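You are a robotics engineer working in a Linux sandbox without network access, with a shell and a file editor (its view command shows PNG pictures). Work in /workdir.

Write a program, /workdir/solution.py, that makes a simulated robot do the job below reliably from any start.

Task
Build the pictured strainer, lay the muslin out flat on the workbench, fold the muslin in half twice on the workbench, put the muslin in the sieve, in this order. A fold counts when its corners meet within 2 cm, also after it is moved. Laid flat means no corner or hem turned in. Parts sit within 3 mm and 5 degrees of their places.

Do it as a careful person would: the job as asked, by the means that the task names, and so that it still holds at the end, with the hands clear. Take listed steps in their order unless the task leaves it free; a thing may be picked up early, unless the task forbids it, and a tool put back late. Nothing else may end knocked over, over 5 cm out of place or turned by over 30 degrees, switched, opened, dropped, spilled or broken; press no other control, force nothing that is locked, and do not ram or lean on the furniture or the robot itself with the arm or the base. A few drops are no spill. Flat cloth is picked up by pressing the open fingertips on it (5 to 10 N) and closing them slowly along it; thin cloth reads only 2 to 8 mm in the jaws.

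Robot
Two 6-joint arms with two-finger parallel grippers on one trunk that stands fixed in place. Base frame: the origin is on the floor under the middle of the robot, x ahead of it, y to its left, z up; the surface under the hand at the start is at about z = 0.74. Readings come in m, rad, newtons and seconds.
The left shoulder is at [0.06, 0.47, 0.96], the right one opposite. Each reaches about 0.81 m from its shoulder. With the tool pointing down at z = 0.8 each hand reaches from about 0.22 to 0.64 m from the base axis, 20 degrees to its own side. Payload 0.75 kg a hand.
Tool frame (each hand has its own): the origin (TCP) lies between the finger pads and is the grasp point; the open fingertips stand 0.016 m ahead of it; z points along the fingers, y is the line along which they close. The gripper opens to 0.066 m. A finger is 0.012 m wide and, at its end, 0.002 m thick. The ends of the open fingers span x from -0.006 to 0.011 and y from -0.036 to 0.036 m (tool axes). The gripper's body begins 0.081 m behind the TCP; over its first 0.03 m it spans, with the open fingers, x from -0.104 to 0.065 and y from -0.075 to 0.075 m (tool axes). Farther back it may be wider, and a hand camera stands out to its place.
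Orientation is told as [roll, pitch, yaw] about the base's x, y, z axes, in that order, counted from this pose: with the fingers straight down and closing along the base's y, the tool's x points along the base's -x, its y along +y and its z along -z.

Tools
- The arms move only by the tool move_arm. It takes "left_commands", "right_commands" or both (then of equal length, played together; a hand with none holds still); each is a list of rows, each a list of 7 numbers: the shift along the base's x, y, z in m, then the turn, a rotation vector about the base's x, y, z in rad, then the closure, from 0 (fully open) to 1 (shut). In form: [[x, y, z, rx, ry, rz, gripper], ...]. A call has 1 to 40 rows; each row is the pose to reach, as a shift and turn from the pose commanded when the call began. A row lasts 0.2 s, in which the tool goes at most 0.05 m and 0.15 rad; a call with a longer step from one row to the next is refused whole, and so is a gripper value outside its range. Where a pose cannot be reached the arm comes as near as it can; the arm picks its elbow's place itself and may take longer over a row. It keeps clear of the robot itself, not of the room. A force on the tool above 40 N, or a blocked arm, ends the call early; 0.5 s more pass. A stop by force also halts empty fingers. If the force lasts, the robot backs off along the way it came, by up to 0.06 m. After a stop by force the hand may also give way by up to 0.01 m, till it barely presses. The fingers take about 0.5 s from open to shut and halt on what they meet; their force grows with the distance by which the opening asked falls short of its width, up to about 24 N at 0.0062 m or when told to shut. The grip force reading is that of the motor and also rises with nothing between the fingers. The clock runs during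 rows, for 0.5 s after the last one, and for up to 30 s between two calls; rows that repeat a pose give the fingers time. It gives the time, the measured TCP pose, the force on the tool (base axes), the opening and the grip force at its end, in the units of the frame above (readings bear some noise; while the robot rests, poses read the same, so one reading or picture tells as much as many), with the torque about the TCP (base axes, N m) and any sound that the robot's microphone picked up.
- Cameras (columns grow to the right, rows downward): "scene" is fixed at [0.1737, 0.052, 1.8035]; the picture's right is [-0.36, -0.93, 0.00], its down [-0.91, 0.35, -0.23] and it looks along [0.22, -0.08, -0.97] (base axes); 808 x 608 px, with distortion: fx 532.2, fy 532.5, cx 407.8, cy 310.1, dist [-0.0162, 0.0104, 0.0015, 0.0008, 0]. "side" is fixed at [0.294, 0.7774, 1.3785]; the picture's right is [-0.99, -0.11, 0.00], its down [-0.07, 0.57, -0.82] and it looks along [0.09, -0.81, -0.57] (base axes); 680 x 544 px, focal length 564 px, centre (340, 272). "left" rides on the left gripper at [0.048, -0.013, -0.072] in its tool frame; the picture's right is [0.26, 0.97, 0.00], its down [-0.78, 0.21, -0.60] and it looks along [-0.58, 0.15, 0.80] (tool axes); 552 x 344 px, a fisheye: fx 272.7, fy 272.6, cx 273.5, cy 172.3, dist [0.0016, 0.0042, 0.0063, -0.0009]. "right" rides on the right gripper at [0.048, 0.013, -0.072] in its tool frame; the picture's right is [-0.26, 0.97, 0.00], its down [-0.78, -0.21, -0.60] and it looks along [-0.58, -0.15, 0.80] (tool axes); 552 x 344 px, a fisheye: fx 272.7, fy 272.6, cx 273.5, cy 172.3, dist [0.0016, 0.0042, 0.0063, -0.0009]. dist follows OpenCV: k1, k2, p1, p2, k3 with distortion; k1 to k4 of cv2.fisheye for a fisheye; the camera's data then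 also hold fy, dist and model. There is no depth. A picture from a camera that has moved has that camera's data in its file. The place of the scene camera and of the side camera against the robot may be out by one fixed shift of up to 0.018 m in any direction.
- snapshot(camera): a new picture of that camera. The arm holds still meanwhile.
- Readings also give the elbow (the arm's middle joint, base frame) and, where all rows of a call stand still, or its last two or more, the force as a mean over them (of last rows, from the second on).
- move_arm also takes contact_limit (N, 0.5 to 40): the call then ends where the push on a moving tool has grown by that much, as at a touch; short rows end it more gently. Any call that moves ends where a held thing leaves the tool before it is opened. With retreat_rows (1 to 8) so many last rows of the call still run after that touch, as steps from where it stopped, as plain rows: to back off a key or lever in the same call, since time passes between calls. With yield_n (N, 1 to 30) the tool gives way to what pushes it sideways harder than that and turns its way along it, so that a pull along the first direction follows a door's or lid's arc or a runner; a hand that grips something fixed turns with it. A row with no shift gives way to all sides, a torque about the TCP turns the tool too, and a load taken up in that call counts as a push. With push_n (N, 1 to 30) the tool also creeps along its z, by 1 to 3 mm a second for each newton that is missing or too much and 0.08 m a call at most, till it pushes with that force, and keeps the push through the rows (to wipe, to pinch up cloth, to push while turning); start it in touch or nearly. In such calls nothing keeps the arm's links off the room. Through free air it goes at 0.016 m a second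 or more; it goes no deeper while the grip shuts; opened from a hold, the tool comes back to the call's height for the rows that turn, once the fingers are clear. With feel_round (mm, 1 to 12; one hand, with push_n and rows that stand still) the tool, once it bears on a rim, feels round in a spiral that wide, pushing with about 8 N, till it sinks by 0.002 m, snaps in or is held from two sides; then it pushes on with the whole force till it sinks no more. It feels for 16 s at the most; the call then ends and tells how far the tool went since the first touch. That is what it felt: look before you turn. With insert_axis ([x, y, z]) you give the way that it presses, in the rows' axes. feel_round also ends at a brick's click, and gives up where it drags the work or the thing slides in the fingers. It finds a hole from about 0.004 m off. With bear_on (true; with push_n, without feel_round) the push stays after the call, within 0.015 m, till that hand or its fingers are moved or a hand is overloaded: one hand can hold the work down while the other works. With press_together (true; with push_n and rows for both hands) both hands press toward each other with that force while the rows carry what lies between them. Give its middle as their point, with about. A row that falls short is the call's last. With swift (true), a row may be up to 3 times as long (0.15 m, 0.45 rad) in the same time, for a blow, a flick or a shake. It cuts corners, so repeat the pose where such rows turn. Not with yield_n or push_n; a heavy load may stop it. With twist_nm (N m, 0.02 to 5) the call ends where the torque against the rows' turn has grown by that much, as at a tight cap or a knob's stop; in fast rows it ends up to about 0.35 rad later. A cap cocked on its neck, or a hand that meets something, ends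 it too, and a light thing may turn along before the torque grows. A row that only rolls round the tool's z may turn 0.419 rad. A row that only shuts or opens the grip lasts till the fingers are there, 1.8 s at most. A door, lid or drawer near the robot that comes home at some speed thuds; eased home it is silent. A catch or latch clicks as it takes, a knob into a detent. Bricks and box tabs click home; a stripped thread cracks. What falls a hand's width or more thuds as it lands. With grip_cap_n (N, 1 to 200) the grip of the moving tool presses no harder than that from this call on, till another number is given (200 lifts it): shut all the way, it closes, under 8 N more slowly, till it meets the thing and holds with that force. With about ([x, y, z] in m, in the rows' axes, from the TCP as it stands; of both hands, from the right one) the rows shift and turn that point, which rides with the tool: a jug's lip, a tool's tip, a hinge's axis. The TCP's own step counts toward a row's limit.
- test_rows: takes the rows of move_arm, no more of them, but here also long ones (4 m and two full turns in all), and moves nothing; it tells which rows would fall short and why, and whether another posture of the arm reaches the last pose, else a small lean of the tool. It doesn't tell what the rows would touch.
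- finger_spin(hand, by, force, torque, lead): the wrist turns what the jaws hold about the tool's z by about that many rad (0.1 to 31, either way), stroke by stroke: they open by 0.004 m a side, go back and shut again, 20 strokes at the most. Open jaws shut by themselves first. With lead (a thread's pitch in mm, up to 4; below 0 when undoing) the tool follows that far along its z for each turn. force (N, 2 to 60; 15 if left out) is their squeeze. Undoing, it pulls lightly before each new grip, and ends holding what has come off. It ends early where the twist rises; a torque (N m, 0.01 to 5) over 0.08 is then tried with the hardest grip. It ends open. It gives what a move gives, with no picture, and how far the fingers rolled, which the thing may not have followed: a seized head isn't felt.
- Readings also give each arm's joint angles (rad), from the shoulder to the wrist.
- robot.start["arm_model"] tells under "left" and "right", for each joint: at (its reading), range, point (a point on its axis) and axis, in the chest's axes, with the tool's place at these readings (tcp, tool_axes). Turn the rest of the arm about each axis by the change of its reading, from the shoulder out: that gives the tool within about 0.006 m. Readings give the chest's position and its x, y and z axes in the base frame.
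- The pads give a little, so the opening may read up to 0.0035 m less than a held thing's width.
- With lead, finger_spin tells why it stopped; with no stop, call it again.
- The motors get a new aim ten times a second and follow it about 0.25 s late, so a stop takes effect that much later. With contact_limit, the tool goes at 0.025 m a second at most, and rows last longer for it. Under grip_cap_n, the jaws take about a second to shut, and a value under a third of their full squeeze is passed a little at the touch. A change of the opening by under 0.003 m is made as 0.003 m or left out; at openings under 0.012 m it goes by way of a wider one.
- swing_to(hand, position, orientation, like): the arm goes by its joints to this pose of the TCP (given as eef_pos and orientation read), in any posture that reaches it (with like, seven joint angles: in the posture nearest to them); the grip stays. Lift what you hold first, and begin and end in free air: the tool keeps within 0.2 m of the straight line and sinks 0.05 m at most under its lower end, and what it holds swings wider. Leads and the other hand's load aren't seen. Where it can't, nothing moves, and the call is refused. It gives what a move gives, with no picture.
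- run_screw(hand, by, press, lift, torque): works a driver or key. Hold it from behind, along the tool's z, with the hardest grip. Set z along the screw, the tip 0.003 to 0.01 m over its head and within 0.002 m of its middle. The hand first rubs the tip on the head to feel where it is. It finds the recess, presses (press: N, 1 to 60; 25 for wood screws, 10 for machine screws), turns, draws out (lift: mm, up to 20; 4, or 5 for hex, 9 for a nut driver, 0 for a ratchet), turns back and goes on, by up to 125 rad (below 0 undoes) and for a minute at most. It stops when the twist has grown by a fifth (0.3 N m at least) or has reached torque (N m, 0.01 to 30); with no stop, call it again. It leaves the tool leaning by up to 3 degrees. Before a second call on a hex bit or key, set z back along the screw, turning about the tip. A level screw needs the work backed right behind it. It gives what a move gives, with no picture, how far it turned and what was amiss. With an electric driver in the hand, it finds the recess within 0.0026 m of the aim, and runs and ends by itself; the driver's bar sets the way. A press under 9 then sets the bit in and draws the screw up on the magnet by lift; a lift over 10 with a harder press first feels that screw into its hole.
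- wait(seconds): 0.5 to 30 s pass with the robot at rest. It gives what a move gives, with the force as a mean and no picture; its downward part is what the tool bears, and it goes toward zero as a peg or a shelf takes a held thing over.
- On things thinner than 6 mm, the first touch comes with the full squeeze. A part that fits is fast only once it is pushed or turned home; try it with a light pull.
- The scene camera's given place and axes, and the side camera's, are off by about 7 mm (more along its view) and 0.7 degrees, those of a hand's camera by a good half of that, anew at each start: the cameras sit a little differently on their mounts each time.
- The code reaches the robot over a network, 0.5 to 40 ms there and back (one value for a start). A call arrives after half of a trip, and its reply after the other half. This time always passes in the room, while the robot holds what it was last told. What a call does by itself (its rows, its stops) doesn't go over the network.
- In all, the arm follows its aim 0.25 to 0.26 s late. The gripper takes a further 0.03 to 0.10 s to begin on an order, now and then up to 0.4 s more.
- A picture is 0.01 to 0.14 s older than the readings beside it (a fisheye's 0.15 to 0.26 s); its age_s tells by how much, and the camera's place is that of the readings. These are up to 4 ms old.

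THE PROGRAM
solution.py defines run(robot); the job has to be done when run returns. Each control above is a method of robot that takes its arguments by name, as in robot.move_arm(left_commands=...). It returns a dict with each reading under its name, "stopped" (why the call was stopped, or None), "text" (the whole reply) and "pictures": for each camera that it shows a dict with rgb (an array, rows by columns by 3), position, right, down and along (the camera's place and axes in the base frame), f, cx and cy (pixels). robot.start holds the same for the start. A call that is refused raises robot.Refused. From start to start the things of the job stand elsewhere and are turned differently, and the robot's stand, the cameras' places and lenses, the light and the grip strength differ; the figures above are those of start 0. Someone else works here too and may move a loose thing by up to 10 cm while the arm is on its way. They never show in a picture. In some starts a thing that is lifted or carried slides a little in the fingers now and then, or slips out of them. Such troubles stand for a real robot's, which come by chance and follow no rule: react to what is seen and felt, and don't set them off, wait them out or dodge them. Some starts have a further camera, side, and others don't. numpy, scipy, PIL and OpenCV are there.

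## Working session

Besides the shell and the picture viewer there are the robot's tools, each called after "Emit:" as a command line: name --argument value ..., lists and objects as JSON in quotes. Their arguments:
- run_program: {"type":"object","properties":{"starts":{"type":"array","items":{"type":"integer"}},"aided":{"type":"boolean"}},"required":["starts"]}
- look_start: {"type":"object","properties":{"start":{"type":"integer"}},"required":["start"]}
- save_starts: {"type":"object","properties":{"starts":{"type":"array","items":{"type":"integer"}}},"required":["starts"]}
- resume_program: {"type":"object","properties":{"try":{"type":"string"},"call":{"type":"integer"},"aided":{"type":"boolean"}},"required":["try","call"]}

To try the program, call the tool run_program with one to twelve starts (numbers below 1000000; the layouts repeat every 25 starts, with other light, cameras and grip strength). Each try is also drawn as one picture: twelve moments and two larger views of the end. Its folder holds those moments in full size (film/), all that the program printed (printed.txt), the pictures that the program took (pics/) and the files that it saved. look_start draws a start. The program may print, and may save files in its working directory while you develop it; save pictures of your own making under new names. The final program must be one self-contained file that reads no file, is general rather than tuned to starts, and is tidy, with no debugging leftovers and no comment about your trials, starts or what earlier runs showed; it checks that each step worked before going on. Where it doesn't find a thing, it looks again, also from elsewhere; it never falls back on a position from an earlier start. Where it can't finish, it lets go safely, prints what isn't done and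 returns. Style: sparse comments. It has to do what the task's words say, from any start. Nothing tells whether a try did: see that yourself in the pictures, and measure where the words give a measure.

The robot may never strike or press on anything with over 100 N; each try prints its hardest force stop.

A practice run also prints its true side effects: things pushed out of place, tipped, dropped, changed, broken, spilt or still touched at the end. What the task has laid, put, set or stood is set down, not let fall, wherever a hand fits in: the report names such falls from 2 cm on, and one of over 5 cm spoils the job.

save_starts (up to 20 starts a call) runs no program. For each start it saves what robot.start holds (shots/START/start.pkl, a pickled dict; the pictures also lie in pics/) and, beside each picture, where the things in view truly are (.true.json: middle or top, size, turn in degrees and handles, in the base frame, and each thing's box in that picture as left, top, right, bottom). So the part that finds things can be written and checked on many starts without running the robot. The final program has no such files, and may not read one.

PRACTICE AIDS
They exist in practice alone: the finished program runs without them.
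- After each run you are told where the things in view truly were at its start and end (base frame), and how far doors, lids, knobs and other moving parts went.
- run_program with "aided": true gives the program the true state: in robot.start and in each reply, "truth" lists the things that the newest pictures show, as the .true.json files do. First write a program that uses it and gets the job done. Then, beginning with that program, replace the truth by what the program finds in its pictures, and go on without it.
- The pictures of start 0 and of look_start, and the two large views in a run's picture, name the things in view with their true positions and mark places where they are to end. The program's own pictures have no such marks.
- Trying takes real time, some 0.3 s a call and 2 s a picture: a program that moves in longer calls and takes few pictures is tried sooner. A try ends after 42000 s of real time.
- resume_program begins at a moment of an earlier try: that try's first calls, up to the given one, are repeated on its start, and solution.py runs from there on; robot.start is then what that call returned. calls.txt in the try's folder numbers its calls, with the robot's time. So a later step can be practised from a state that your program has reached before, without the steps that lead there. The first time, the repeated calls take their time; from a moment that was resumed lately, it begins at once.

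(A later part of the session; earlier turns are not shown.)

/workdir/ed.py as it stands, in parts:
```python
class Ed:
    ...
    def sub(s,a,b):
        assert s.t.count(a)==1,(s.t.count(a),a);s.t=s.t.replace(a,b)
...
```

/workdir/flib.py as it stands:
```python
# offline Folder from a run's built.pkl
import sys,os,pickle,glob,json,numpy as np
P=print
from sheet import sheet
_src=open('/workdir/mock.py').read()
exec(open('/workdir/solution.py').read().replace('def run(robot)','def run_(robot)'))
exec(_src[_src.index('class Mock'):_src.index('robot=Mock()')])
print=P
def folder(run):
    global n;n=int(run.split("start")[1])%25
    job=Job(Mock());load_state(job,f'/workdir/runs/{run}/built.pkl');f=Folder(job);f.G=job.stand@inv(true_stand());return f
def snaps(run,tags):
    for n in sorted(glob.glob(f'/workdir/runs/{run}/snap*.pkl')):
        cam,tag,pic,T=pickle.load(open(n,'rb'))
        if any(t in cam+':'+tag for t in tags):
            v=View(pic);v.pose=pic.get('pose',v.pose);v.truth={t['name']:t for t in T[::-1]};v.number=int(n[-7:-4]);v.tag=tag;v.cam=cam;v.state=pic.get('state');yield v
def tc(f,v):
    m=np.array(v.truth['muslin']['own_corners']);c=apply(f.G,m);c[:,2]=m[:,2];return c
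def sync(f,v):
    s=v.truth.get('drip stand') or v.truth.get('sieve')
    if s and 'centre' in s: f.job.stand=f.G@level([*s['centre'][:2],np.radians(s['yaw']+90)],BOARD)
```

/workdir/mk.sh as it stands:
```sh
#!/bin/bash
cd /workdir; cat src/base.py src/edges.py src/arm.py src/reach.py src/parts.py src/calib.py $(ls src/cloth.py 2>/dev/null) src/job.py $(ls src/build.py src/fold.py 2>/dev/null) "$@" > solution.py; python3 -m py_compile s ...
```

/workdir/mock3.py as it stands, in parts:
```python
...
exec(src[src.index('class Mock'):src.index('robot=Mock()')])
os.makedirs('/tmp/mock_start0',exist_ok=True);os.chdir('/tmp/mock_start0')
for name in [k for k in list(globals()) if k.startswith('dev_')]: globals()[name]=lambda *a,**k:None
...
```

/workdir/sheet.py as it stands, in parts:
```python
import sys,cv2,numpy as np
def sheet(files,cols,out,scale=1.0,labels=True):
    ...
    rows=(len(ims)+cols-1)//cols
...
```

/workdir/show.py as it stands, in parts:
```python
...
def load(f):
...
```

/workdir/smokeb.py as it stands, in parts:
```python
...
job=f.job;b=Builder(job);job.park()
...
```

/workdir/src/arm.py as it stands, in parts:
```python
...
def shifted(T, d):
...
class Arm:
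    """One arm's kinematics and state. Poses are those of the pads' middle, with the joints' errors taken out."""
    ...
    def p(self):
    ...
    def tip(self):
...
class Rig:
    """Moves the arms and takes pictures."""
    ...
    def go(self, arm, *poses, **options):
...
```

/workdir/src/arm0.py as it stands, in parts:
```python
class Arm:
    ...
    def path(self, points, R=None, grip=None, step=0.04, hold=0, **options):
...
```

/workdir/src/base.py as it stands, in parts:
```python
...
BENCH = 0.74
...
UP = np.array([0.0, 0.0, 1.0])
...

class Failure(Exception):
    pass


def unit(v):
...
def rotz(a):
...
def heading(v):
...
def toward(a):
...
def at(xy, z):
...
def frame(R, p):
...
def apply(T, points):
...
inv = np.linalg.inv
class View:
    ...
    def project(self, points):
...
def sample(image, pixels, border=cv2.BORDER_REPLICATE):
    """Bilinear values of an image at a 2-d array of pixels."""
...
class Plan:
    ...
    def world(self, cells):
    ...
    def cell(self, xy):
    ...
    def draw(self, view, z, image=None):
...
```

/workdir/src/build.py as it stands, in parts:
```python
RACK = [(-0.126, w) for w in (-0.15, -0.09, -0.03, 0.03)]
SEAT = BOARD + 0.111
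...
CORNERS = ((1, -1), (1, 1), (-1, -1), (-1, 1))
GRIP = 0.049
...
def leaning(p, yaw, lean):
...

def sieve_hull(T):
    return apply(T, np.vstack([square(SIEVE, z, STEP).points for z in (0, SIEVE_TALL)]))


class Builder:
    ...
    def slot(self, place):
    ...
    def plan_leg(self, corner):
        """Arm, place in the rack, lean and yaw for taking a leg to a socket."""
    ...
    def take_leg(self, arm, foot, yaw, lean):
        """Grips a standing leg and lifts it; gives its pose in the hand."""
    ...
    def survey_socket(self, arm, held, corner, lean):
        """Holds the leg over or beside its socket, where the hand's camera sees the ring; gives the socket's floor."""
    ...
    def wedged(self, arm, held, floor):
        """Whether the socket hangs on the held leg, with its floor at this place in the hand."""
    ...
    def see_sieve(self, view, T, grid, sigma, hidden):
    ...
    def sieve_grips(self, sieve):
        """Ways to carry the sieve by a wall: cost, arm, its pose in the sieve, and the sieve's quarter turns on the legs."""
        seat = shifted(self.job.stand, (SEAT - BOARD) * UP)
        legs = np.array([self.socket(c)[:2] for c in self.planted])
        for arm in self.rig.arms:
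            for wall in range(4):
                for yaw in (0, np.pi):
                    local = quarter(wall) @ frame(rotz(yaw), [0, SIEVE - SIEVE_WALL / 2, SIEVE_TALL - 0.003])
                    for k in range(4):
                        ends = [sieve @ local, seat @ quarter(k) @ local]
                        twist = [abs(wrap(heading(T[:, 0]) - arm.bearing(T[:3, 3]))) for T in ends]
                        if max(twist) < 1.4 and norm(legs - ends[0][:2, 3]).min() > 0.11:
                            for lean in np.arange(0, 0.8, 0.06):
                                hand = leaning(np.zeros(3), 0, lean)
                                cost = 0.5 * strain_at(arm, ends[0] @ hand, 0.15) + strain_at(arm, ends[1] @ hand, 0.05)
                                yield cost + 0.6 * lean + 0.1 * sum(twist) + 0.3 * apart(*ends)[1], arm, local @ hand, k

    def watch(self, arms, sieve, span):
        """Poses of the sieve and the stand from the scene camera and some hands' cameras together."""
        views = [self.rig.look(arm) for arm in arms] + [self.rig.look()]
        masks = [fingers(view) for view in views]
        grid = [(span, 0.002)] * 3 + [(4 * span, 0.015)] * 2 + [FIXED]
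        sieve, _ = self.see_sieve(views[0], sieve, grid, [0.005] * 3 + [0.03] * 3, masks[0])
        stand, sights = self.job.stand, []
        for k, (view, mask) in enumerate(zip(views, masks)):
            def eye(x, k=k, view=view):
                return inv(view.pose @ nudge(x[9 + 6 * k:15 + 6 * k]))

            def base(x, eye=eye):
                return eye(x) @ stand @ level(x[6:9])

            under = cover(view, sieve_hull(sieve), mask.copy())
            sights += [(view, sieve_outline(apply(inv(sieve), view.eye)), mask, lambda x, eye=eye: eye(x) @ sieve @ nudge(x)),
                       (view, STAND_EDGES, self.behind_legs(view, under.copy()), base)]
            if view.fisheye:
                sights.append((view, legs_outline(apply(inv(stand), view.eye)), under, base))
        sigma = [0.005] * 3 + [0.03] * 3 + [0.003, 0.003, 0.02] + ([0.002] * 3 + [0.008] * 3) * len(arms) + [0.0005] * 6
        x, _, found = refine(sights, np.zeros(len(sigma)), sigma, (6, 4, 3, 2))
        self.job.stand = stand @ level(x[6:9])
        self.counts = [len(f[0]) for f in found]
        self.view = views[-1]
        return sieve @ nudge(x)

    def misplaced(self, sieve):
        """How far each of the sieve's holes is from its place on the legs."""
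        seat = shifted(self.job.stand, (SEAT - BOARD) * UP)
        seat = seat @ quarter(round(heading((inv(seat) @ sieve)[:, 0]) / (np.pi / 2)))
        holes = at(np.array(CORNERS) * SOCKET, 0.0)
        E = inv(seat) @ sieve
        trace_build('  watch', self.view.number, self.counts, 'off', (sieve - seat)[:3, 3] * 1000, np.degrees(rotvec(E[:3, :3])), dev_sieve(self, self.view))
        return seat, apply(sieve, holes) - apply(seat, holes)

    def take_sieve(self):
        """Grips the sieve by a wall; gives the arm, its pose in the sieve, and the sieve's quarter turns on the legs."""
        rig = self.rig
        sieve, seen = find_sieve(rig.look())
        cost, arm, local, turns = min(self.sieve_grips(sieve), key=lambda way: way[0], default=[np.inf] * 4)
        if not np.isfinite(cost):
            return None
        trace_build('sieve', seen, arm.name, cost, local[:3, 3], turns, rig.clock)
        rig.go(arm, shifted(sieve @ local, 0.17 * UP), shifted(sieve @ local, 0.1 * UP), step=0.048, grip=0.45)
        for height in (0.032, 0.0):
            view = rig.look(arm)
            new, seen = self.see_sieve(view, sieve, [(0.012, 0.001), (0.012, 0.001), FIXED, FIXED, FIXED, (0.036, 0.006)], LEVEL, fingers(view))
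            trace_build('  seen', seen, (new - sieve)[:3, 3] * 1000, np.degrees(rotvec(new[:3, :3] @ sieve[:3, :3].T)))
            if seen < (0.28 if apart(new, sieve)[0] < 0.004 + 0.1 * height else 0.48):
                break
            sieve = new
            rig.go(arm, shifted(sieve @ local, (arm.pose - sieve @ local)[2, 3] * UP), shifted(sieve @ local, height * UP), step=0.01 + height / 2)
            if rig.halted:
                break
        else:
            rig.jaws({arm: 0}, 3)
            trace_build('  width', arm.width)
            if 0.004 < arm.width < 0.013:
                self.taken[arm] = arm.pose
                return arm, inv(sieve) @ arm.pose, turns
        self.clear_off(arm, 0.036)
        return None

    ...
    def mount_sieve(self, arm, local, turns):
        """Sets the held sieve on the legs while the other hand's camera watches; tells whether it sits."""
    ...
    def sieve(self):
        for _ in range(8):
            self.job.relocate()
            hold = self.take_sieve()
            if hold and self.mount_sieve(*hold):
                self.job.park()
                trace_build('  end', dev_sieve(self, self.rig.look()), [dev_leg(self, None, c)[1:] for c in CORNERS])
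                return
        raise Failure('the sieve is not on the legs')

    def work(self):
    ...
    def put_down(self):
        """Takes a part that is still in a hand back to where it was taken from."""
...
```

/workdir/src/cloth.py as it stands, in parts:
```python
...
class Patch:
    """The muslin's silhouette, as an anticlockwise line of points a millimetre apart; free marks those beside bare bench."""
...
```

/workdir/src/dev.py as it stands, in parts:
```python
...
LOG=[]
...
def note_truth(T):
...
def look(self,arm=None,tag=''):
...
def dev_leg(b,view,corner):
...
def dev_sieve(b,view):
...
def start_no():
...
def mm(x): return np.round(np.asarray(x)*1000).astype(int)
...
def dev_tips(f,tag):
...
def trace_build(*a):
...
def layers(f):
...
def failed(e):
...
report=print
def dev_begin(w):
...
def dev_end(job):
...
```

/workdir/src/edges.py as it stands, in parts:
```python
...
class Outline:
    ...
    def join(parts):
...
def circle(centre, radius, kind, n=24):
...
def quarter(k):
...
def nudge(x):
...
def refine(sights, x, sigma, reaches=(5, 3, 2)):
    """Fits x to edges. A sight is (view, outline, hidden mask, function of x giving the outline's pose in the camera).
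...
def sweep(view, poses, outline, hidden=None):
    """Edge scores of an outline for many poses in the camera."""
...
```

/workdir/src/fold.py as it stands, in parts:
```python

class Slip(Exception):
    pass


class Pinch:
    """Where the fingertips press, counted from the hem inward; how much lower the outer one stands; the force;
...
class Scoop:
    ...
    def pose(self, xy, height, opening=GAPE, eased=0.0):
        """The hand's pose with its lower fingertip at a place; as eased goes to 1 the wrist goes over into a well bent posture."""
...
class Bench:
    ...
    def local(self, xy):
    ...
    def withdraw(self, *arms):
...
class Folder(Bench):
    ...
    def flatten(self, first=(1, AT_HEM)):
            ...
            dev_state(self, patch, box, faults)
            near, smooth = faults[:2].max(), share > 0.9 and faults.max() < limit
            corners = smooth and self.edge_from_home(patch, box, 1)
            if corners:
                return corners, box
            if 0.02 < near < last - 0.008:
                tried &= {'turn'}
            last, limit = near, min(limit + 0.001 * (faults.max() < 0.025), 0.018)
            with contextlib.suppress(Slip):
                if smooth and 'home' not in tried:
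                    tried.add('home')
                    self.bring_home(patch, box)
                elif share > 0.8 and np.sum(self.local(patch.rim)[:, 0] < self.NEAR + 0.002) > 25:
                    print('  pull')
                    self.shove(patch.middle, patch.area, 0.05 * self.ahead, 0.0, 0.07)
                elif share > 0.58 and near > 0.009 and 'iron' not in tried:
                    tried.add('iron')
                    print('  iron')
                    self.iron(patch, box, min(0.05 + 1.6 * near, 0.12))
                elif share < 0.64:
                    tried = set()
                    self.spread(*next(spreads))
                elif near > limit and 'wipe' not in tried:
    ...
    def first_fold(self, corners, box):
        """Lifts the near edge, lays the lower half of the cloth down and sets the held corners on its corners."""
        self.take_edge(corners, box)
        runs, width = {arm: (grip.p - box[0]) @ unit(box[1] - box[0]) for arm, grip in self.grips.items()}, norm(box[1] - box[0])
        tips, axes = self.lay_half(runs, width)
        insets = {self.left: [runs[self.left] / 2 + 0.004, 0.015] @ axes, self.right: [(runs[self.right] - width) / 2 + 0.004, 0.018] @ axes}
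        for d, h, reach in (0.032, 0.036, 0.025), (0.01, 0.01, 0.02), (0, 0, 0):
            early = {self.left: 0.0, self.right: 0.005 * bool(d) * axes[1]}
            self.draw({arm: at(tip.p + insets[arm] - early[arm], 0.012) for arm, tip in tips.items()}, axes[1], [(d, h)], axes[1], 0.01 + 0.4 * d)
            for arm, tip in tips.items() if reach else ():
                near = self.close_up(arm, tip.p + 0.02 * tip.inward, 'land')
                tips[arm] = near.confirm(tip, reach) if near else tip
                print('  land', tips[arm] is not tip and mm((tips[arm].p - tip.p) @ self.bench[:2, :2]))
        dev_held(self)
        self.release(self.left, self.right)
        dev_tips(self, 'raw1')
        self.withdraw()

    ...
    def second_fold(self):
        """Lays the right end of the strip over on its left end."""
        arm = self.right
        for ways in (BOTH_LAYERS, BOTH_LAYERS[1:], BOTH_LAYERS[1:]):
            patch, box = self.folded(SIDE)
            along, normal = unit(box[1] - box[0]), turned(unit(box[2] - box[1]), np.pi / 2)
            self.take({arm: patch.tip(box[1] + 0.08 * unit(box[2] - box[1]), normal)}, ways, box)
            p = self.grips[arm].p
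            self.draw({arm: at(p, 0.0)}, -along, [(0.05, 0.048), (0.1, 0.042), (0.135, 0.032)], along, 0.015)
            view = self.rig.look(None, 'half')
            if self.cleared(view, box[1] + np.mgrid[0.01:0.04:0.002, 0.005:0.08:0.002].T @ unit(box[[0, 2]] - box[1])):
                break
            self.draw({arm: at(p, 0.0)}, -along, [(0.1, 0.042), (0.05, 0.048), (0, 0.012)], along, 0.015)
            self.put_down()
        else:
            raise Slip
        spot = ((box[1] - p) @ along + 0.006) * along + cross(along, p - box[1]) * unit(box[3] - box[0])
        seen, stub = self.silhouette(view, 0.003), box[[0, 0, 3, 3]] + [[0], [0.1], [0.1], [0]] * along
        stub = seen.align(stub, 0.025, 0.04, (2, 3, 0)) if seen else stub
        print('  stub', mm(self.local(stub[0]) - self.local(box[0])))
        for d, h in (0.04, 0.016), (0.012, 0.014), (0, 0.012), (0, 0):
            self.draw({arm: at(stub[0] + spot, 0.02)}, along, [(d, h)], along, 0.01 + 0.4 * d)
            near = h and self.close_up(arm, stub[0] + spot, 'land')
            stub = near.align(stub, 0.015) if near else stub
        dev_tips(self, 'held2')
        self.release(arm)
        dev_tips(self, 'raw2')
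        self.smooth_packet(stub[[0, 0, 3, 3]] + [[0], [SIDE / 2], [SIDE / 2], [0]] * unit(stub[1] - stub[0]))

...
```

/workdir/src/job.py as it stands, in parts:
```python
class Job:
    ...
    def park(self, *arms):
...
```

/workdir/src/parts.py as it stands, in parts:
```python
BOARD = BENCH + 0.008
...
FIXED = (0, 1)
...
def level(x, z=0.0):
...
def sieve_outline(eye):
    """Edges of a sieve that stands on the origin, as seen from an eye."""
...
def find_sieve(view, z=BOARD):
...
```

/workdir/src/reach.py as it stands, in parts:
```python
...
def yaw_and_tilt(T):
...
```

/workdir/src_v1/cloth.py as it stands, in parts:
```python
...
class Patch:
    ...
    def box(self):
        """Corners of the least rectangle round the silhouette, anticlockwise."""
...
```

```bash
cd /workdir && for d in runs/057_* runs/048_*; do echo -n "${d#runs/}: "; grep "watch" $d/build.txt | sed -E 's/.*watch [0-9]+ \[([0-9]+), [0-9]+, [0-9]+, ([0-9]+), [0-9]+, [0-9]+, ([0-9]+).*/\1,\2,\3/' | tr '\n' ' ' | cut -c1-120 | tr '\n' ' '; grep -h "^strainer" $d/log.txt | head -1; echo; done | grep -v '^$'; grep -h "width" runs/057_*/build.txt | tr -s ' ' | tr '\n' ' '; sed -n 36,46p src/parts.py; sed -n 158,192p src/parts.py
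```

```text
057_start25: 167,27,199 173,50,244 165,49,247 195,48,258 206,101,246  strainer 0.8 [49 49] 0
057_start26: 192,36,165 187,52,206 191,50,203 189,49,212 192,41,184 187,45,207 177,52,193 210,45,205 206,104,211  strainer 0.56 [50 66] 3
057_start27: 234,47,262 235,55,261 235,60,268 247,54,286 249,97,280  
057_start31: 156,43,225 176,31,278 163,22,286 170,38,194 211,102,269  strainer 0.91 [53 49] -2
057_start34: 182,47,182 200,45,290 176,51,292 230,70,300 225,76,283 214,27,263 183,52,297 181,46,297 233,43,299 224,86,282 198,32,278 strainer 0.76 [51 57] -2
057_start37: 185,43,236 157,49,256 153,47,261 202,45,269 211,106,248  strainer 0.69 [52 57] -1
057_start40: 184,32,301 165,25,309 171,44,308 173,40,312 131,19,287 179,47,310 157,34,312 175,27,307 149,34,261 160,45,313 176,43,308 
057_start41: 229,54,191 251,63,208 266,59,209 268,57,214 261,81,221  
057_start42: 196,67,274 220,72,310 221,67,315 237,87,299  
057_start43: 
057_start45: 210,42,226 209,38,243 214,40,239 241,28,245 249,79,247  
057_start47: 175,51,253 196,46,261 208,44,248 225,118,256  strainer 0.68 [54 56] -3
048_start0: 171,19,180 162,37,259 165,36,264 167,37,254 175,92,238  strainer 0.71 [53 52] -4
048_start1: 211,37,180 184,36,181 185,42,173 210,57,189 207,115,198  strainer 0.69 [51 51] -3
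048_start10: 156,35,266 161,43,283 158,46,296 175,89,311  
048_start2: 
048_start3: 161,11,159 133,40,208 142,37,209 152,45,217 164,40,226 169,93,245  strainer 0.49 [49 49] 1
048_start4: 214,21,261 199,28,292 198,23,283 201,28,275 227,28,289 231,87,305  
048_start7: 186,19,214 210,36,193 218,34,224 209,34,216 200,34,220 207,101,209  strainer 0.63 [51 55] -1
048_start9: 173,67,236 189,51,256 197,49,254 242,57,249 238,109,255 186,50,230 186,54,243 236,60,244 239,139,234  strainer 0.74 [50 48] -1
 width 0.0085  width 0.0084  width 0.0084  width 0.0084  width 0.0084  width 0.0084  width 0.0084  width 0.0087  width 0.0085  width 0.0084  width 0.0086  width 0.0085 def sieve_outline(eye):
    """Edges of a sieve that stands on the origin, as seen from an eye."""
    parts, inner = [], SIEVE - SIEVE_WALL
    for k in range(4):
        out = apply(inv(quarter(k)), eye)[0]
        edges = [(SIEVE, SIEVE_TALL), (inner, SIEVE_TALL)] + [(SIEVE - 0.001, 0.0)] * int(out > SIEVE + 0.04)
        edges += [(inner, MESH)] * int(out < inner - 0.08)
        parts += [line([half, 0.005 - half, z], [half, half - 0.005, z], [1, 0, 0], STEP, 30).moved(quarter(k)) for half, z in edges]
    return Outline.join(parts)


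def locate(view, outline, guess, z, span, turn, hidden=None, step=0.003):
    """Level pose of an outline near a guess, and the share of its edges that were seen."""
    shifts, turns = np.arange(-span, span + 1e-6, step), np.arange(-turn, turn + 1e-6, step * 10)
    grid = np.stack(np.meshgrid(shifts, shifts, turns), -1).reshape(-1, 3) + guess
    poses = np.tile(frame(np.eye(3), z * UP), (len(grid), 1, 1))
    poses[:, :3, :3], poses[:, :2, 3] = rot(grid[:, 2:] * UP), grid[:, :2]
    eye = inv(view.pose)
    best = grid[np.argmax(sweep(view, eye @ poses, outline[::3], hidden))]
    x, _, found = refine([(view, outline, hidden, lambda x: eye @ level(best + x, z))], np.zeros(3), [0.01, 0.01, 0.1], (3, 2, 2))
    return level(best + x, z), len(found[0][0]) / len(outline)


def upright(T):
    """The same square with its axes nearest to the robot's."""
    x = flat(T)
    return level([x[0], x[1], wrap(x[2], np.pi / 2)], T[2, 3])


def find_stand(view):
    a, b, _ = ROOM.draw(view, BOARD + 0.03, tints(view)).transpose(2, 0, 1)
    steel = ramp(a, 0.05, 0.1) * ramp(a, 0.3, 0.24) * ramp(b, -0.05, 0.02)
    wood = ramp(a, 0.24, 0.3) * ramp(b, -0.5, -0.35)
    guess = peak(disc_mean(steel, 0, 0.06) * disc_mean(wood, 0.085, 0.12))
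    T, seen = locate(view, STAND_EDGES, [*guess, 0], BOARD, 0.021, np.pi / 4)
    return upright(T), seen


def find_sieve(view, z=BOARD):
    a, b, _ = ROOM.draw(view, z + 0.035, tints(view)).transpose(2, 0, 1)
    straw = ramp(a, 0.22, 0.3) * ramp(b, -0.22, -0.32) * ramp(b, -0.85, -0.7)
    guess = peak(disc_mean(straw, 0, 0.11) - 0.5 * disc_mean(straw, 0.14, 0.16))
    T = level([*guess, 0], z)
    for span, turn in ((0.021, np.pi / 4), (0.012, 0.06)):
        T, seen = locate(view, sieve_outline(apply(inv(T), view.eye)), flat(T), z, span, turn, step=span / 7)
    return upright(T), seen
```

```bash
cd /workdir && sed -n 56,167p src/edges.py; ls runs/057_start26 | grep -v snap
```

```text
def trace(view, T, outline):
    """Pixels and outward picture normals of an outline whose pose in the camera is T."""
    q = apply(T, outline.points)
    px = view.lens(q)
    t = unit(view.lens(q + 1e-3 * outline.along @ T[:3, :3].T) - px)
    n = t[:, ::-1] * [1, -1]
    side = np.sum((view.lens(q + 1e-3 * outline.out @ T[:3, :3].T) - px) * n, -1)
    return px, n * np.where(side < 0, -1, 1)[:, None], view.inside(px, 3) & (q[:, 2] > 0.01)


def response(view, px, n, kind, offsets):
    """How well each offset along the normals looks like the edge's kind."""
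    t = n[:, ::-1] * [1, -1]

    def colour(shift):
        where = px[:, None] + (offsets + shift)[None, :, None] * n[:, None]
        return sum(sample(shade(view), where + s * t[:, None]) for s in (-1.0, 0.0, 1.0)) / 3

    step = colour(1.0) - colour(-1.0)
    out = np.where((kind == RISE)[:, None], step[..., :2].mean(-1),
                   np.sqrt(np.mean(step ** 2, -1) + 4 * np.var(step, -1)))
    if np.any(kind == RIDGE):
        mid = colour(0.0)[..., 1:].mean(-1)
        ridge = mid - 0.5 * (colour(-2.2) + colour(2.2))[..., 1:].mean(-1)
        out = np.where((kind == RIDGE)[:, None], ridge, out)
    return np.maximum(out, 0.0)


def match(view, T, outline, reach, hidden=None):
    """Nearest edges in the picture: the kept model points, their pixels, normals and weights."""
    px, n, ok = trace(view, T, outline)
    if hidden is not None:
        ok &= sample(hidden, px[None])[0] == 0
    if not ok.any():
        return outline.points[ok], px[ok], n[ok], np.zeros(0)
    outline, px, n = outline[ok], px[ok], n[ok]
    offsets = np.arange(-reach - 0.5, reach + 0.51, 0.5)
    r = response(view, px, n, outline.kind, offsets)
    peak = (r[:, 1:-1] >= r[:, :-2]) & (r[:, 1:-1] >= r[:, 2:])
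    best = 1 + np.argmax(np.sqrt(r[:, 1:-1]) * peak * np.exp(-0.4 * (offsets[1:-1] / reach) ** 2), 1)
    i = np.arange(len(px))
    a, b, c = r[i, best - 1], r[i, best], r[i, best + 1]
    shift = offsets[best] + 0.25 * np.clip((c - a) / np.maximum(2 * b - a - c, 1e-6), -1, 1)
    weight = np.clip((b - 0.02) / 0.1, 0, 1) * peak.any(1)
    ok = weight > 0
    return outline.points[ok], (px + shift[:, None] * n)[ok], n[ok], weight[ok]


def misfit(view, T, found):
    points, px, n, _ = found
    return np.sum((view.lens(apply(T, points)) - px) * n, -1)


def nudge(x):
    return frame(rot(x[3:6]), x[:3])


def solve(residual, x, sigma, weight, scale, rounds=4):
    """Robust Gauss-Newton steps with a prior of spread sigma about zero; gives x and its covariance."""
    x, prior = np.array(x, float), np.diag(1 / np.asarray(sigma, float) ** 2)
    for _ in range(rounds):
        r = residual(x)
        J = np.stack([(residual(x + d) - r) / 1e-6 for d in np.eye(len(x)) * 1e-6], -1)
        w = weight / (1 + (r / scale) ** 2) ** 2
        H = J.T @ (J * w[:, None]) + prior
        x -= np.linalg.solve(H, J.T @ (w * r) + prior @ x)
    return x, inv(H)


def refine(sights, x, sigma, reaches=(5, 3, 2)):
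    """Fits x to edges. A sight is (view, outline, hidden mask, function of x giving the outline's pose in the camera).

    Gives x, its covariance, and for each sight the matches that agree with the fit.
    """
    for reach in reaches:
        found = [match(view, pose(x), outline, reach, hidden) for view, outline, hidden, pose in sights]

        def residual(y):
            return np.concatenate([misfit(s[0], s[3](y), f) for s, f in zip(sights, found)])

        x, cov = solve(residual, x, sigma, np.concatenate([f[3] for f in found]), 0.4 * reach + 0.2, 3)
    good = [np.abs(misfit(s[0], s[3](x), f)) < 1.0 for s, f in zip(sights, found)]
    return x, cov, [tuple(a[g] for a in f) for f, g in zip(found, good)]


def sweep(view, poses, outline, hidden=None):
    """Edge scores of an outline for many poses in the camera."""
    if not hasattr(view, 'slopes'):
        soft = cv2.GaussianBlur(shade(view), (0, 0), 1.3)
        grey = soft[..., :2].mean(-1)
        blue = soft[..., 1:].mean(-1)
        ridge = cv2.GaussianBlur(np.maximum(blue - cv2.GaussianBlur(blue, (0, 0), 2.5), 0), (0, 0), 0.8)
        layers = (grey, soft[..., 0] - soft[..., 1], soft[..., 2] - soft[..., 1])
        view.slopes = np.dstack([cv2.Sobel(c, -1, *d) / 4 for c in layers for d in ((1, 0), (0, 1))] + [ridge])
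    slopes = view.slopes if hidden is None else view.slopes * (hidden == 0)[..., None]
    slopes = [np.ascontiguousarray(slopes[..., :4]), np.ascontiguousarray(slopes[..., 4:])]
    scores = []
    for k in range(0, len(poses), 500):
        T = np.asarray(poses[k:k + 500])
        turn = T[:, :3, :3].transpose(0, 2, 1)
        q = outline.points @ turn + T[:, None, :3, 3]
        px = view.lens(q)
        n = unit(view.lens(q + 1e-3 * outline.along @ turn) - px)[..., ::-1] * [1, -1]
        n *= np.sign(np.sum((view.lens(q + 1e-3 * outline.out @ turn) - px) * n, -1))[..., None]
        s = np.dstack([sample(layer, px, cv2.BORDER_CONSTANT) for layer in slopes])
        sx, sy, nx, ny = s[..., 0:6:2], s[..., 1:6:2], n[..., :1], n[..., 1:]
        across, lengthwise = sx * nx + sy * ny, np.abs(sx * ny - sy * nx)
        r = np.where(outline.kind == RISE, across[..., 0] - 0.5 * lengthwise[..., 0], norm(across) - norm(lengthwise))
        r = np.where(outline.kind == RIDGE, 1.5 * s[..., 6], r)
        scores.append(np.clip(r, -0.03, 0.12).mean(1))
    return np.concatenate(scores)

build.txt
built.pkl
calls.txt
film.png
log.txt
printed.txt
solution.py
state.pkl
```

```bash
cd /workdir && cat > t7.py <<'E'
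from flib import *
rng=np.random.default_rng(0)
for r in sorted(glob.glob('runs/057_*')+glob.glob('runs/048_*')):
    run=r[5:]
    try: f=folder(run)
    except Exception: continue
    b=Builder(f.job);good=[];bad=[]
    for v in list(snaps(run,['scene:']))[:30]:
        t=v.truth.get('sieve')
        if v.tag not in('watch','<listcomp>') or not t or 'centre' not in t: continue
        T=f.G@level([*t['centre'][:2],np.radians(t['yaw'])],t['centre'][2]-.012)
        def sc(T,span=.004):
            T,s=b.see_sieve(v,T,[(span,.002)]*2+[FIXED]*4,[.005]*3+[.03]*3,None)
            return sweep(v,[inv(v.pose)@T],sieve_outline(apply(inv(T),v.eye)))[0]
        good.append(sc(T))
        for k in range(2): bad.append(sc(T@nudge(np.r_[rng.choice([-1,1],2)*rng.uniform(.015,.03,2),0,0,0,rng.normal()*.05])))
    if good: print(run[:3],run[9:],mm([min(good),good[-1]]),mm([np.median(bad),max(bad)]),end='; ')
E
python3 t7.py
```

```text
048 0 [82 83] [32 49]; 048 1 [74 74] [31 45]; 048 10 [72 88] [24 54]; 048 3 [85 90] [42 64]; 048 4 [ 94 105] [37 67]; 048 7 [83 85] [36 46]; 048 9 [87 89] [31 47]; 057 25 [91 91] [34 55]; 057 26 [85 86] [32 56]; 057 27 [82 91] [36 69]; 057 31 [85 88] [32 51]; 057 34 [89 91] [34 60]; 057 37 [89 93] [27 38]; 057 41 [82 82] [42 61]; 057 42 [90 95] [26 64]; 057 45 [81 88] [27 52]; 057 47 [80 90] [42 48]; 
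```

```bash
cd /workdir && grep -n "class Failure" -A3 src/*.py | grep -v exp; python3 - <<'E'
from ed import *
with Ed('fold.py') as e:
    e.sub('''class Slip(Exception):
    pass


''','')
    e.sub("(0.032, 0.036, 0.025), (0.01, 0.01, 0.02), (0, 0, 0)","(0.034, 0.036, 0.025), (0.012, 0.01, 0.02), (0, 0, 0)")
    e.sub("[runs[self.left] / 2 + 0.004, 0.015]","[runs[self.left] / 2 - 0.001, 0.019]")
    e.sub("(runs[self.right] - width) / 2 + 0.004, 0.018]","(runs[self.right] - width) / 2 - 0.001, 0.015]")
    e.sub("box[1] + 0.08 * unit(box[2] - box[1])","box[1] + var('aside', 0.066) * unit(box[2] - box[1])")
    e.sub('''            self.draw({arm: at(p, 0.0)}, -along, [(0.05, 0.048), (0.1, 0.042), (0.135, 0.032)], along, 0.015)
''','''            grip = self.grips[arm]
            tilt = var('tilt', 0.85) * np.sign(toward(grip.yaw + grip.skew + np.pi / 2) @ along)
            grip.rock += tilt
            self.draw({arm: at(p, 0.0)}, -along, var('rise', [(0.03, 0.046)]), along, 0.015)
            dev_wings(self, 'raised', along)
            self.draw({arm: at(p, 0.0)}, -along, var('roll', [(0.1, 0.042), (0.135, 0.032)]), along, 0.015)
            dev_wings(self, 'rolled', along)
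            grip.rock -= tilt
''')
    e.sub("        dev_tips(self, 'held2')\n","        dev_wings(self, 'held2', along)\n")
with Ed('base.py') as e:
    e.sub("class Failure(Exception):",'''class Slip(Exception):
    """A mishap that is worth another try."""


class Failure(Exception):''')
with Ed('build.py') as e:
    e.sub('''def sieve_hull(T):''','''def turned_like(T, other):
    """The same square, by whole quarter turns nearest to another."""
    return T @ quarter(round(heading((inv(T) @ other)[:, 0]) / (np.pi / 2)))


def sieve_hull(T):''')
    e.sub('''        """Poses of the sieve and the stand from the scene camera and some hands' cameras together."""
        views = [self.rig.look(arm) for arm in arms] + [self.rig.look()]
''','''        """Follows the sieve and the stand with the scene camera and some hands' cameras together; gives the sieve's pose."""
        views = [self.rig.look(arm) for arm in arms] + [self.rig.look()]
        self.view = views[-1]
        for _ in range(2):
            fit, stand = self.fit_strainer(views, sieve, span)
            self.counts = sweep(views[-1], [inv(views[-1].pose) @ fit], sieve_outline(apply(inv(fit), views[-1].eye)))[0].round(3)
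            if sweep(views[-1], [inv(views[-1].pose) @ fit], sieve_outline(apply(inv(fit), views[-1].eye)))[0] > 0.06:
                self.job.stand = stand
                return fit
            trace_build('  unsure', self.view.number, self.counts, dev_sieve(self, self.view))
            sieve, span = turned_like(find_sieve(views[-1], sieve[2, 3])[0], sieve), 0.008
        raise Slip

    def fit_strainer(self, views, sieve, span):
''')
    e.sub("* len(arms) + [0.0005] * 6","* (len(views) - 1) + [0.0005] * 6")
    e.span("        x, _, found = refine(sights","    def misplaced",'''        x = refine(sights, np.zeros(len(sigma)), sigma, (6, 4, 3, 2))[0]
        return sieve @ nudge(x), stand @ level(x[6:9])

''')
    e.sub('''        seat = shifted(self.job.stand, (SEAT - BOARD) * UP)
        seat = seat @ quarter(round(heading((inv(seat) @ sieve)[:, 0]) / (np.pi / 2)))
''','''        seat = turned_like(shifted(self.job.stand, (SEAT - BOARD) * UP), sieve)
''')
    e.sub('''            if hold and self.mount_sieve(*hold):
                self.job.park()
                trace_build('  end', dev_sieve(self, self.rig.look()), [dev_leg(self, None, c)[1:] for c in CORNERS])
                return
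''','''            with contextlib.suppress(Slip):
                if hold and self.mount_sieve(*hold):
                    self.job.park()
                    trace_build('  end', dev_sieve(self, self.rig.look()), [dev_leg(self, None, c)[1:] for c in CORNERS])
                    return
            self.put_down()
''')
with Ed('dev.py') as e:
    e.t+='''
VARS={}
def var(name,default):
    return VARS.get(name,default)
def dev_wings(f,tag,along):
    a=f.right;f.rig.look(a,tag);f.rig.look(None,tag);c=layers(f)
    print('  '+tag,round(a.width*1000,1),'tilt',round(yaw_and_tilt(a.pose)[1]@along,2),*[mm([*(f.local(p[:2])-f.local(a.tip[:2])),p[2]-BENCH]) for p in c[2:]],'#',len(LOG))
'''
E
cat > src/var.py <<'E'

try: VARS.update(aside=(.066,.078)[start_no()%2])
except Exception: pass
E
cat strip.py | head -50; ./mk.sh src/dev.py src/var.py src/main.py && python3 smokeb.py 057_start26 | tail -4
```

```text
src/base.py:18:class Failure(Exception):
src/base.py-19-    pass
src/base.py-20-
src/base.py-21-cat: strip.py: No such file or directory
cat: src/main.py: No such file or directory
python3.13: can't open file '/workdir/smokeb.py': [Errno 2] No such file or directory
```

```bash
cd /workdir && ls | tr '\n' ' '; echo; ls -la src | awk '{print $5,$9}' | tr '\n' ' '; ls src_v13 2>/dev/null | tr '\n' ' '; cat mk.sh
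```

```text
NOTES.md __pycache__ big.pkl bl.sh cl.sh corners.npy crops.py devlib.py e1.py e2.py ed.py fake.py flib.py hands.py heaps.pkl last.sh lg.sh m3.sh mk.sh mock.py mock2.py mock3.py mock3_all.py mock3_one.py mock3_stages.py mock3_stages_old.py pics raw.py rl.sh runs sheet.py shots show.py solution.py src src_v1 src_v10 src_v11 src_v12 src_v13 src_v2 src_v3 src_v4 src_v5 src_v6 src_v7 src_v8 src_v9 start0 states t1.py t10.py t11.py t12.py t13.py t14.py t15.py t16.py t17.py t18.py t2.py t20.py t21.py t22.py t23.py t24.py t25.py t26.py t27.py t28.py t29.py t3.py t30.py t31.py t32.py t33.py t34.py t35.py t36.py t37.py t38.py t39.py t4.py t40.py t41.py t42.py t43.py t44.py t45.py t46.py t47.py t48.py t49.py t5.py t6.py t7.py t8.py t9.py tags.py tr.py v 
  4096 . 4096 .. 16344 arm.py 2808 arm0.py 4826 base.py 24073 build.py 6069 calib.py 7872 cloth.py 9871 dev.py 7752 edges.py 1518 exp1.py 1485 exp10.py 757 exp11.py 3778 exp12.py 1799 exp13.py 939 exp14.py 3780 exp15.py 5599 exp16.py 204 exp17.py 1098 exp18.py 2174 exp19.py 1114 exp2.py 902 exp20.py 799 exp21.py 1461 exp22.py 678 exp23.py 1433 exp24.py 2196 exp25.py 542 exp26.py 2035 exp27.py 1373 exp28.py 1063 exp3.py 812 exp4.py 252 exp5.py 1017 exp6.py 276 exp7.py 2859 exp8.py 1663 exp9.py 46326 fold.py 27770 fold_gather.py 11684 fold_old.py 31948 fold_roll.py 2323 job.py 9567 parts.py 9564 reach.py 74 var.py #!/bin/bash
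cd /workdir; cat src/base.py src/edges.py src/arm.py src/reach.py src/parts.py src/calib.py $(ls src/cloth.py 2>/dev/null) src/job.py $(ls src/build.py src/fold.py 2>/dev/null) "$@" > solution.py; python3 -m py_compile solution.py
```

```bash
cd /workdir && rm -rf runs/048_*/snap*.pkl t[1-4][0-9].py t[1-689].py && cat > src/main.py <<'E'


STEPS = ['building the strainer', 'laying the muslin out flat', 'folding it in half twice', 'putting it in the sieve']


def run(robot):
    job, worker = Job(robot), None
    try:
        for kind in Builder, Folder:
            worker = kind(job)
            dev_begin(worker)
            worker.work()
    except Exception as trouble:
        failed(trouble)
        report(f"Not done: {', '.join(STEPS[job.done:])} ({trouble}).")
        for step in ([worker.put_down] if worker else []) + [job.park]:
            with contextlib.suppress(Exception):
                step()
    dev_end(job)
E
cat > smoke.py <<'E'
# runs the cloth pipeline on recorded pictures (by tag) with mock kinematics, to catch exceptions
from flib import *
import random,traceback,collections
os.makedirs('/tmp/mock_start0',exist_ok=True);os.chdir('/tmp/mock_start0')
run=sys.argv[1];f=folder(run);pool=collections.defaultdict(list)
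for r in sys.argv[1:]:
    for v in snaps(r,[':']): pool[v.cam,v.tag].append(v);pool[v.cam,None].append(v)
cnt=collections.Counter()
def look(self,arm=None,tag=''):
    cam=arm.name if arm else 'scene';tag=tag or sys._getframe(1).f_code.co_name;fr=sys._getframe(2)
    if tag=='folded' and fr.f_locals['width']<.2: tag='fold2'
    L=pool[cam,tag] or pool[cam,{'folded':'strip'}.get(tag)] or pool[cam,None];v=L[cnt[cam,tag]%len(L)];cnt[cam,tag]+=1;LOG.append(1)
    if isinstance(v.truth,dict): v.truth=list(v.truth.values())
    note_truth(v.truth);return v
Rig.look=look;side=lambda *a:0;Rig.allows=lambda *a:True
OUT=[];print=lambda *a:OUT.append(' '.join(map(str,a)))
import flib;flib.print=print;flib.side=side;flib.save_state=lambda *a:0
job=f.job;job.calibrate=job.park;flib.Job=lambda r:job;Builder.legs=Builder.sieve=lambda s:None
if os.environ.get('DO'):
    job.park();f.withdraw()
    try: exec(os.environ['DO'])
    except Exception: traceback.print_exc()
else: run_(job.rig.robot)
P(' '.join(o.split()[0] if not o.startswith(('FAIL','  SLIP')) and not os.environ.get('V') else '\n'+o[:300] for o in OUT))
E
cat > smokeb.py <<'E'
from flib import *
import random,traceback,collections
os.makedirs('/tmp/mock_start0',exist_ok=True);os.chdir('/tmp/mock_start0')
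run=sys.argv[1];f=folder(run);pool=collections.defaultdict(list)
for v in snaps(run,[':']): pool[v.cam,v.tag].append(v);pool[v.cam,None].append(v)
cnt=collections.Counter()
def look(self,arm=None,tag=''):
    cam=arm.name if arm else 'scene';tag=tag or sys._getframe(1).f_code.co_name
    L=pool[cam,tag] or pool[cam,None];v=L[cnt[cam,tag]%len(L)];cnt[cam,tag]+=1;LOG.append(1)
    if isinstance(v.truth,dict): v.truth=list(v.truth.values())
    note_truth(v.truth);return v
Rig.look=look
job=f.job;b=Builder(job);job.park()
def T(name,fn):
    try: r=fn();P(name,'ok',type(r).__name__);return r
    except (Failure,Slip) as e: P(name,repr(e))
    except Exception: traceback.print_exc()
arm,place,lean,yaw=b.plan_leg(CORNERS[0])
for p in RACK[:2]: T('take',lambda:b.take_leg(arm,b.slot(p)+[.004,0,0],yaw,lean))
g=leaning(b.slot(place)+GRIP*UP,yaw,lean);job.rig.go(arm,g);held=inv(g)@frame(rotz(yaw),b.slot(place));b.racked.remove(place)
T('survey',lambda:b.survey_socket(arm,held,CORNERS[0],lean))
T('wedged',lambda:b.wedged(arm,held,held[:3,3]))
b.planted=list(CORNERS)
T('take_sieve',b.take_sieve)
sieve,seen=find_sieve(pool['scene','take_sieve'][0])
cost,arm,local,turns=min(b.sieve_grips(sieve),key=lambda w:w[0])
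_read=Arm.read
def read(self,r): _read(self,r);self.width=.008
Arm.read=read
job.rig.go(arm,sieve@local)
T('mount',lambda:b.mount_sieve(arm,local,turns))
E
cat > st.py <<'E'
# st.py cols scale RUN:n,n|tag,.. ... : bench-frame plan views of scene snaps with true corners
from flib import *
ims=[];lab=[]
for arg in sys.argv[3:]:
    run,ns=arg.split(':');f=folder(run)
    tags=[t for t in ns.split(',') if not t.isdigit()];nums=[int(t) for t in ns.split(',') if t.isdigit()]
    for v in snaps(run,['scene:']):
        if v.number not in nums and v.tag not in tags: continue
        u,w=np.mgrid[.16:-.28:-.001,-.08:-.56:-.001];im=sample(v.rgb,v.project(at(f.world(np.stack([u,w],-1)),BENCH+.003)))[...,::-1].copy()
        g=im.astype(float);im=np.uint8(np.clip(g+2.0*(g-cv2.GaussianBlur(g,(0,0),6)),0,255)*.9)
        if 'muslin' in v.truth:
            for c in tc(f,v):
                a,b=f.local(c[:2]);cv2.circle(im,(int((-.08-b)*1000),int((.16-a)*1000)),3,(0,0,255),-1)
        ims.append(im);lab.append(f'{run[9:]} {v.number} {v.tag}')
sheet(ims,int(sys.argv[1]),'/workdir/v/a.png',float(sys.argv[2]),lab)
E
cat > vv.py <<'E'
# vv.py cols tags RUNNO[_startN].. : crops around the cloth
from flib import *
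ims=[];lab=[]
for n in sys.argv[3:]:
  for r in sorted(glob.glob(f'/workdir/runs/{n}*')):
    for v in snaps(os.path.basename(r),sys.argv[2].split(',')):
        if v.cam in('left','right'): im=v.rgb[::-1,::-1,::-1][90:,60:-60].copy()
        else:
            u=v.project(np.array(v.truth['muslin']['centre']));k=1.3 if v.cam=='side' else 1.15;x,y=int(u[0]-85*k),int(u[1]-50*k);im=cv2.resize(v.rgb[y:y+int(100*k),x:x+int(170*k),::-1],(432,254),interpolation=cv2.INTER_CUBIC)
        g=cv2.GaussianBlur(im.astype(float),(0,0),.8 if v.cam[0]!='s' else 1.6);im=np.uint8(np.clip(g+1.2*(g-cv2.GaussianBlur(g,(0,0),10)),0,255))
        ims.append(im);lab.append(f'{n[:3]} {r.split("start")[1]} {v.number} {v.tag}')
c=int(sys.argv[1]);sheet(ims,c,'/workdir/v/a.png',min(1.1,3.6/c),lab)
E
cat > pv.py <<'E'
# pv.py cols scale RUN:n,n,...
import sys,pickle
from sheet import sheet
ims=[];lab=[]
for a in sys.argv[3:]:
    run,ns=a.split(':')
    for n in ns.split(','):
        cam,tag,pic,T=pickle.load(open(f'/workdir/runs/{run}/snap{int(n):03d}.pkl','rb'));ims.append(pic['rgb'][...,::-1].copy());lab.append(f'{run[:3]} {run[9:]} {n} {tag}')
sheet(ims,int(sys.argv[1]),'/workdir/v/a.png',float(sys.argv[2]),lab)
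E
cat > eg.sh <<'E'
#!/bin/bash
# eg.sh RUNNO [pattern]: endgame summary
cd /workdir
for d in runs/$1_start*; do echo -n "== ${d##*start}: "; grep -E "${2:-^built|RAW1|FOLD2|END|shade|scooped|FAIL|Not}" $d/log.txt | tr -s ' ' | sed -E 's/ home.*//; s/\[ /[/g; s/np.(float|int)64//g; s/^(FOLD2|END|RAW2) [0-9]+ \[[^]]*\]/\1/; s/ # [0-9]+//' | cut -c1-100 | tr '\n' ';'; echo; done
E
chmod +x eg.sh
./mk.sh src/dev.py src/var.py src/main.py && python3 smokeb.py 057_start26 | tail -6; grep -l "FOLD2" runs/057_*/log.txt; grep -n "0021" mock.py | wc -l
```

```text
take ok NoneType
survey ok ndarray
wedged ok bool
take_sieve ok NoneType
  SLIP watch
mount Slip()
1
```

```bash
cd /workdir && tail -8 /tmp/mock_start0/build.txt | tr -s ' ' | cut -c1-170; grep -c . runs/057_*/log.txt | tr '\n' ' '; grep -h -o "^[A-Z]\+[0-9]*" runs/057_*/log.txt | sort | uniq -c | tr '\n' ' '
```

```text
 unsure 87 0.029 ('TRUE', array([ 2.9, 4.1, 171. ]), 1, 0.0, [0.892, 0.946])
 watch 87 0.069 off [-11.6762 2.6051 10.9522] [2.9542 0.0201 6.8975] ('TRUE', array([ 2.9, 4.1, 171. ]), 1, 0.0, [0.892, 0.946])
 unsure 90 0.042 ('TRUE', array([ 0., 0., 166.]), 1, 0.0, [0.887, 0.94])
 watch 90 0.082 off [-11.126 6.8812 4.533 ] [ 2.5129 -1.3085 7.5331] ('TRUE', array([ 0., 0., 166.]), 1, 0.0, [0.887, 0.94])
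 unsure 93 0.056 ('TRUE', array([ 1., 1., 161.]), 1, 0.0, [0.883, 0.935])
 watch 93 0.078 off [-14.3158 5.3688 2.8833] [1.694 0.6472 6.9619] ('TRUE', array([ 1., 1., 161.]), 1, 0.0, [0.883, 0.935])
 unsure 96 0.041 ('TRUE', array([ 2. , 1.1, 136. ]), 1, 0.0, [0.859, 0.91])
 unsure 96 0.059 ('TRUE', array([ 2. , 1.1, 136. ]), 1, 0.0, [0.859, 0.91])
runs/057_start25/log.txt:11 runs/057_start26/log.txt:11 runs/057_start27/log.txt:10 runs/057_start31/log.txt:23 runs/057_start34/log.txt:30 runs/057_start37/log.txt:12 runs/057_start40/log.txt:1 runs/057_start41/log.txt:19 runs/057_start42/log.txt:11 runs/057_start43/log.txt:1 runs/057_start45/log.txt:14 runs/057_start47/log.txt:11      12 FAIL 
```

```bash
cd /workdir && cat > fakestrip.py <<'E'
def folded(width):
    box=f.berth+np.array([[0,0],[.27,0],[.27,.136],[0,.136]])@np.array([-f.leftward,f.ahead])
    m=np.zeros(f.zone.shape,np.uint8);cv2.fillConvexPoly(m,np.int32(f.plan.cell(box)),1);return Patch(f.plan,m>0,np.float32(m==0)),box
f.folded=folded;f.cleared=lambda *a:True;f.smooth_packet=lambda *a:0
E
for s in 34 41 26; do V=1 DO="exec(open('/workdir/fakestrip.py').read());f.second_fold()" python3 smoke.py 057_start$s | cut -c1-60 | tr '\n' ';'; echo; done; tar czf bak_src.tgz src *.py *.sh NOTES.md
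```

```text
;  pinch B0 r2.1 t45 s0 # 2 ;  raised 2.1 tilt 0.85 [-74  13   3] [30 85  1] # 4 ;  rolled 2.1 tilt 0.01 [-75 -94   3] [ 29 -22   1] # 6 ;  stub [0 0] ;  held2 2.1 tilt -0.1 [ -72 -151    3] [ 32 -78   1] # 12 ;RAW2 24 [ 169 -161] [ -71 -116] [-170  -28] [-66  44] z [5 0;
;  pinch B0 r2.1 t156 s0 # 2 ;  raised 2.1 tilt 0.86 [ 59 121  33] [153 169   1] # 4 ;  rolled 2.1 tilt 0.68 [59 16 33] [153  63   1] # 6 ;  stub [0 0] ;  held2 2.1 tilt 0.0 [ 60 -44  33] [153   4   1] # 12 ;RAW2 20 [293 -86] [ -63 -117] [-160    1] [-66  48] z [ 8  0;
;  pinch B0 r2.1 t36 s0 # 2 ;  raised 2.1 tilt 0.85 [-29  71   2] [76 93  1] # 4 ;  rolled 2.1 tilt 0.17 [-30 -36   2] [ 75 -14   1] # 6 ;  stub [0 0] ;  held2 2.1 tilt -0.1 [-25 -90   2] [ 80 -68   1] # 12 ;RAW2 24 [ 222 -154] [ -76 -119] [-174   22] [-69  44] z [8 7;
```

```bash
cd /workdir && python3 - <<'E'
from ed import *
with Ed('fold.py') as e:
    e.span("            self.draw({arm: at(p, 0.0)}, -along, var('rise'","            view = self.rig.look(None, 'half')\n            if self.cleared",'''            for step in var('rise', [(0.02, 0.044), (0.08, 0.044)]):
                self.draw({arm: at(p, 0.0)}, -along, [step], along, 0.015)
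                dev_wings(self, 'raised', along)
            grip.rock -= tilt
            self.draw({arm: at(p, 0.0)}, -along, [(0.135, 0.032)], along, 0.015)
            dev_wings(self, 'rolled', along)
''')
E
./mk.sh src/dev.py src/var.py src/main.py; for s in 34 41 26; do V=1 DO="exec(open('/workdir/fakestrip.py').read());f.second_fold()" python3 smoke.py 057_start$s | cut -c1-24 | tr '\n' ';'; echo; done
```

```text
;  pinch B0 r2.1 t45 s0 #;  raised 2.1 tilt 0.85 [;  raised 2.1 tilt 0.62 [;  rolled 2.1 tilt -0.01 ;  stub [0 0] ;  held2 2.1 tilt -0.1 [ ;RAW2 25 [ 169 -161] [ -7;
;  pinch B0 r2.1 t156 s0 ;  raised 2.1 tilt 0.86 [;  raised 2.1 tilt 0.85 [;  rolled 2.1 tilt -0.03 ;  stub [0 0] ;  held2 2.1 tilt 0.0 [ 6;RAW2 21 [293 -86] [ -63 ;
;  pinch B0 r2.1 t36 s0 #;  raised 2.1 tilt 0.85 [;  raised 2.1 tilt 0.68 [;  rolled 2.1 tilt -0.02 ;  stub [0 0] ;  held2 2.1 tilt -0.1 [-;RAW2 25 [ 222 -154] [ -7;
```

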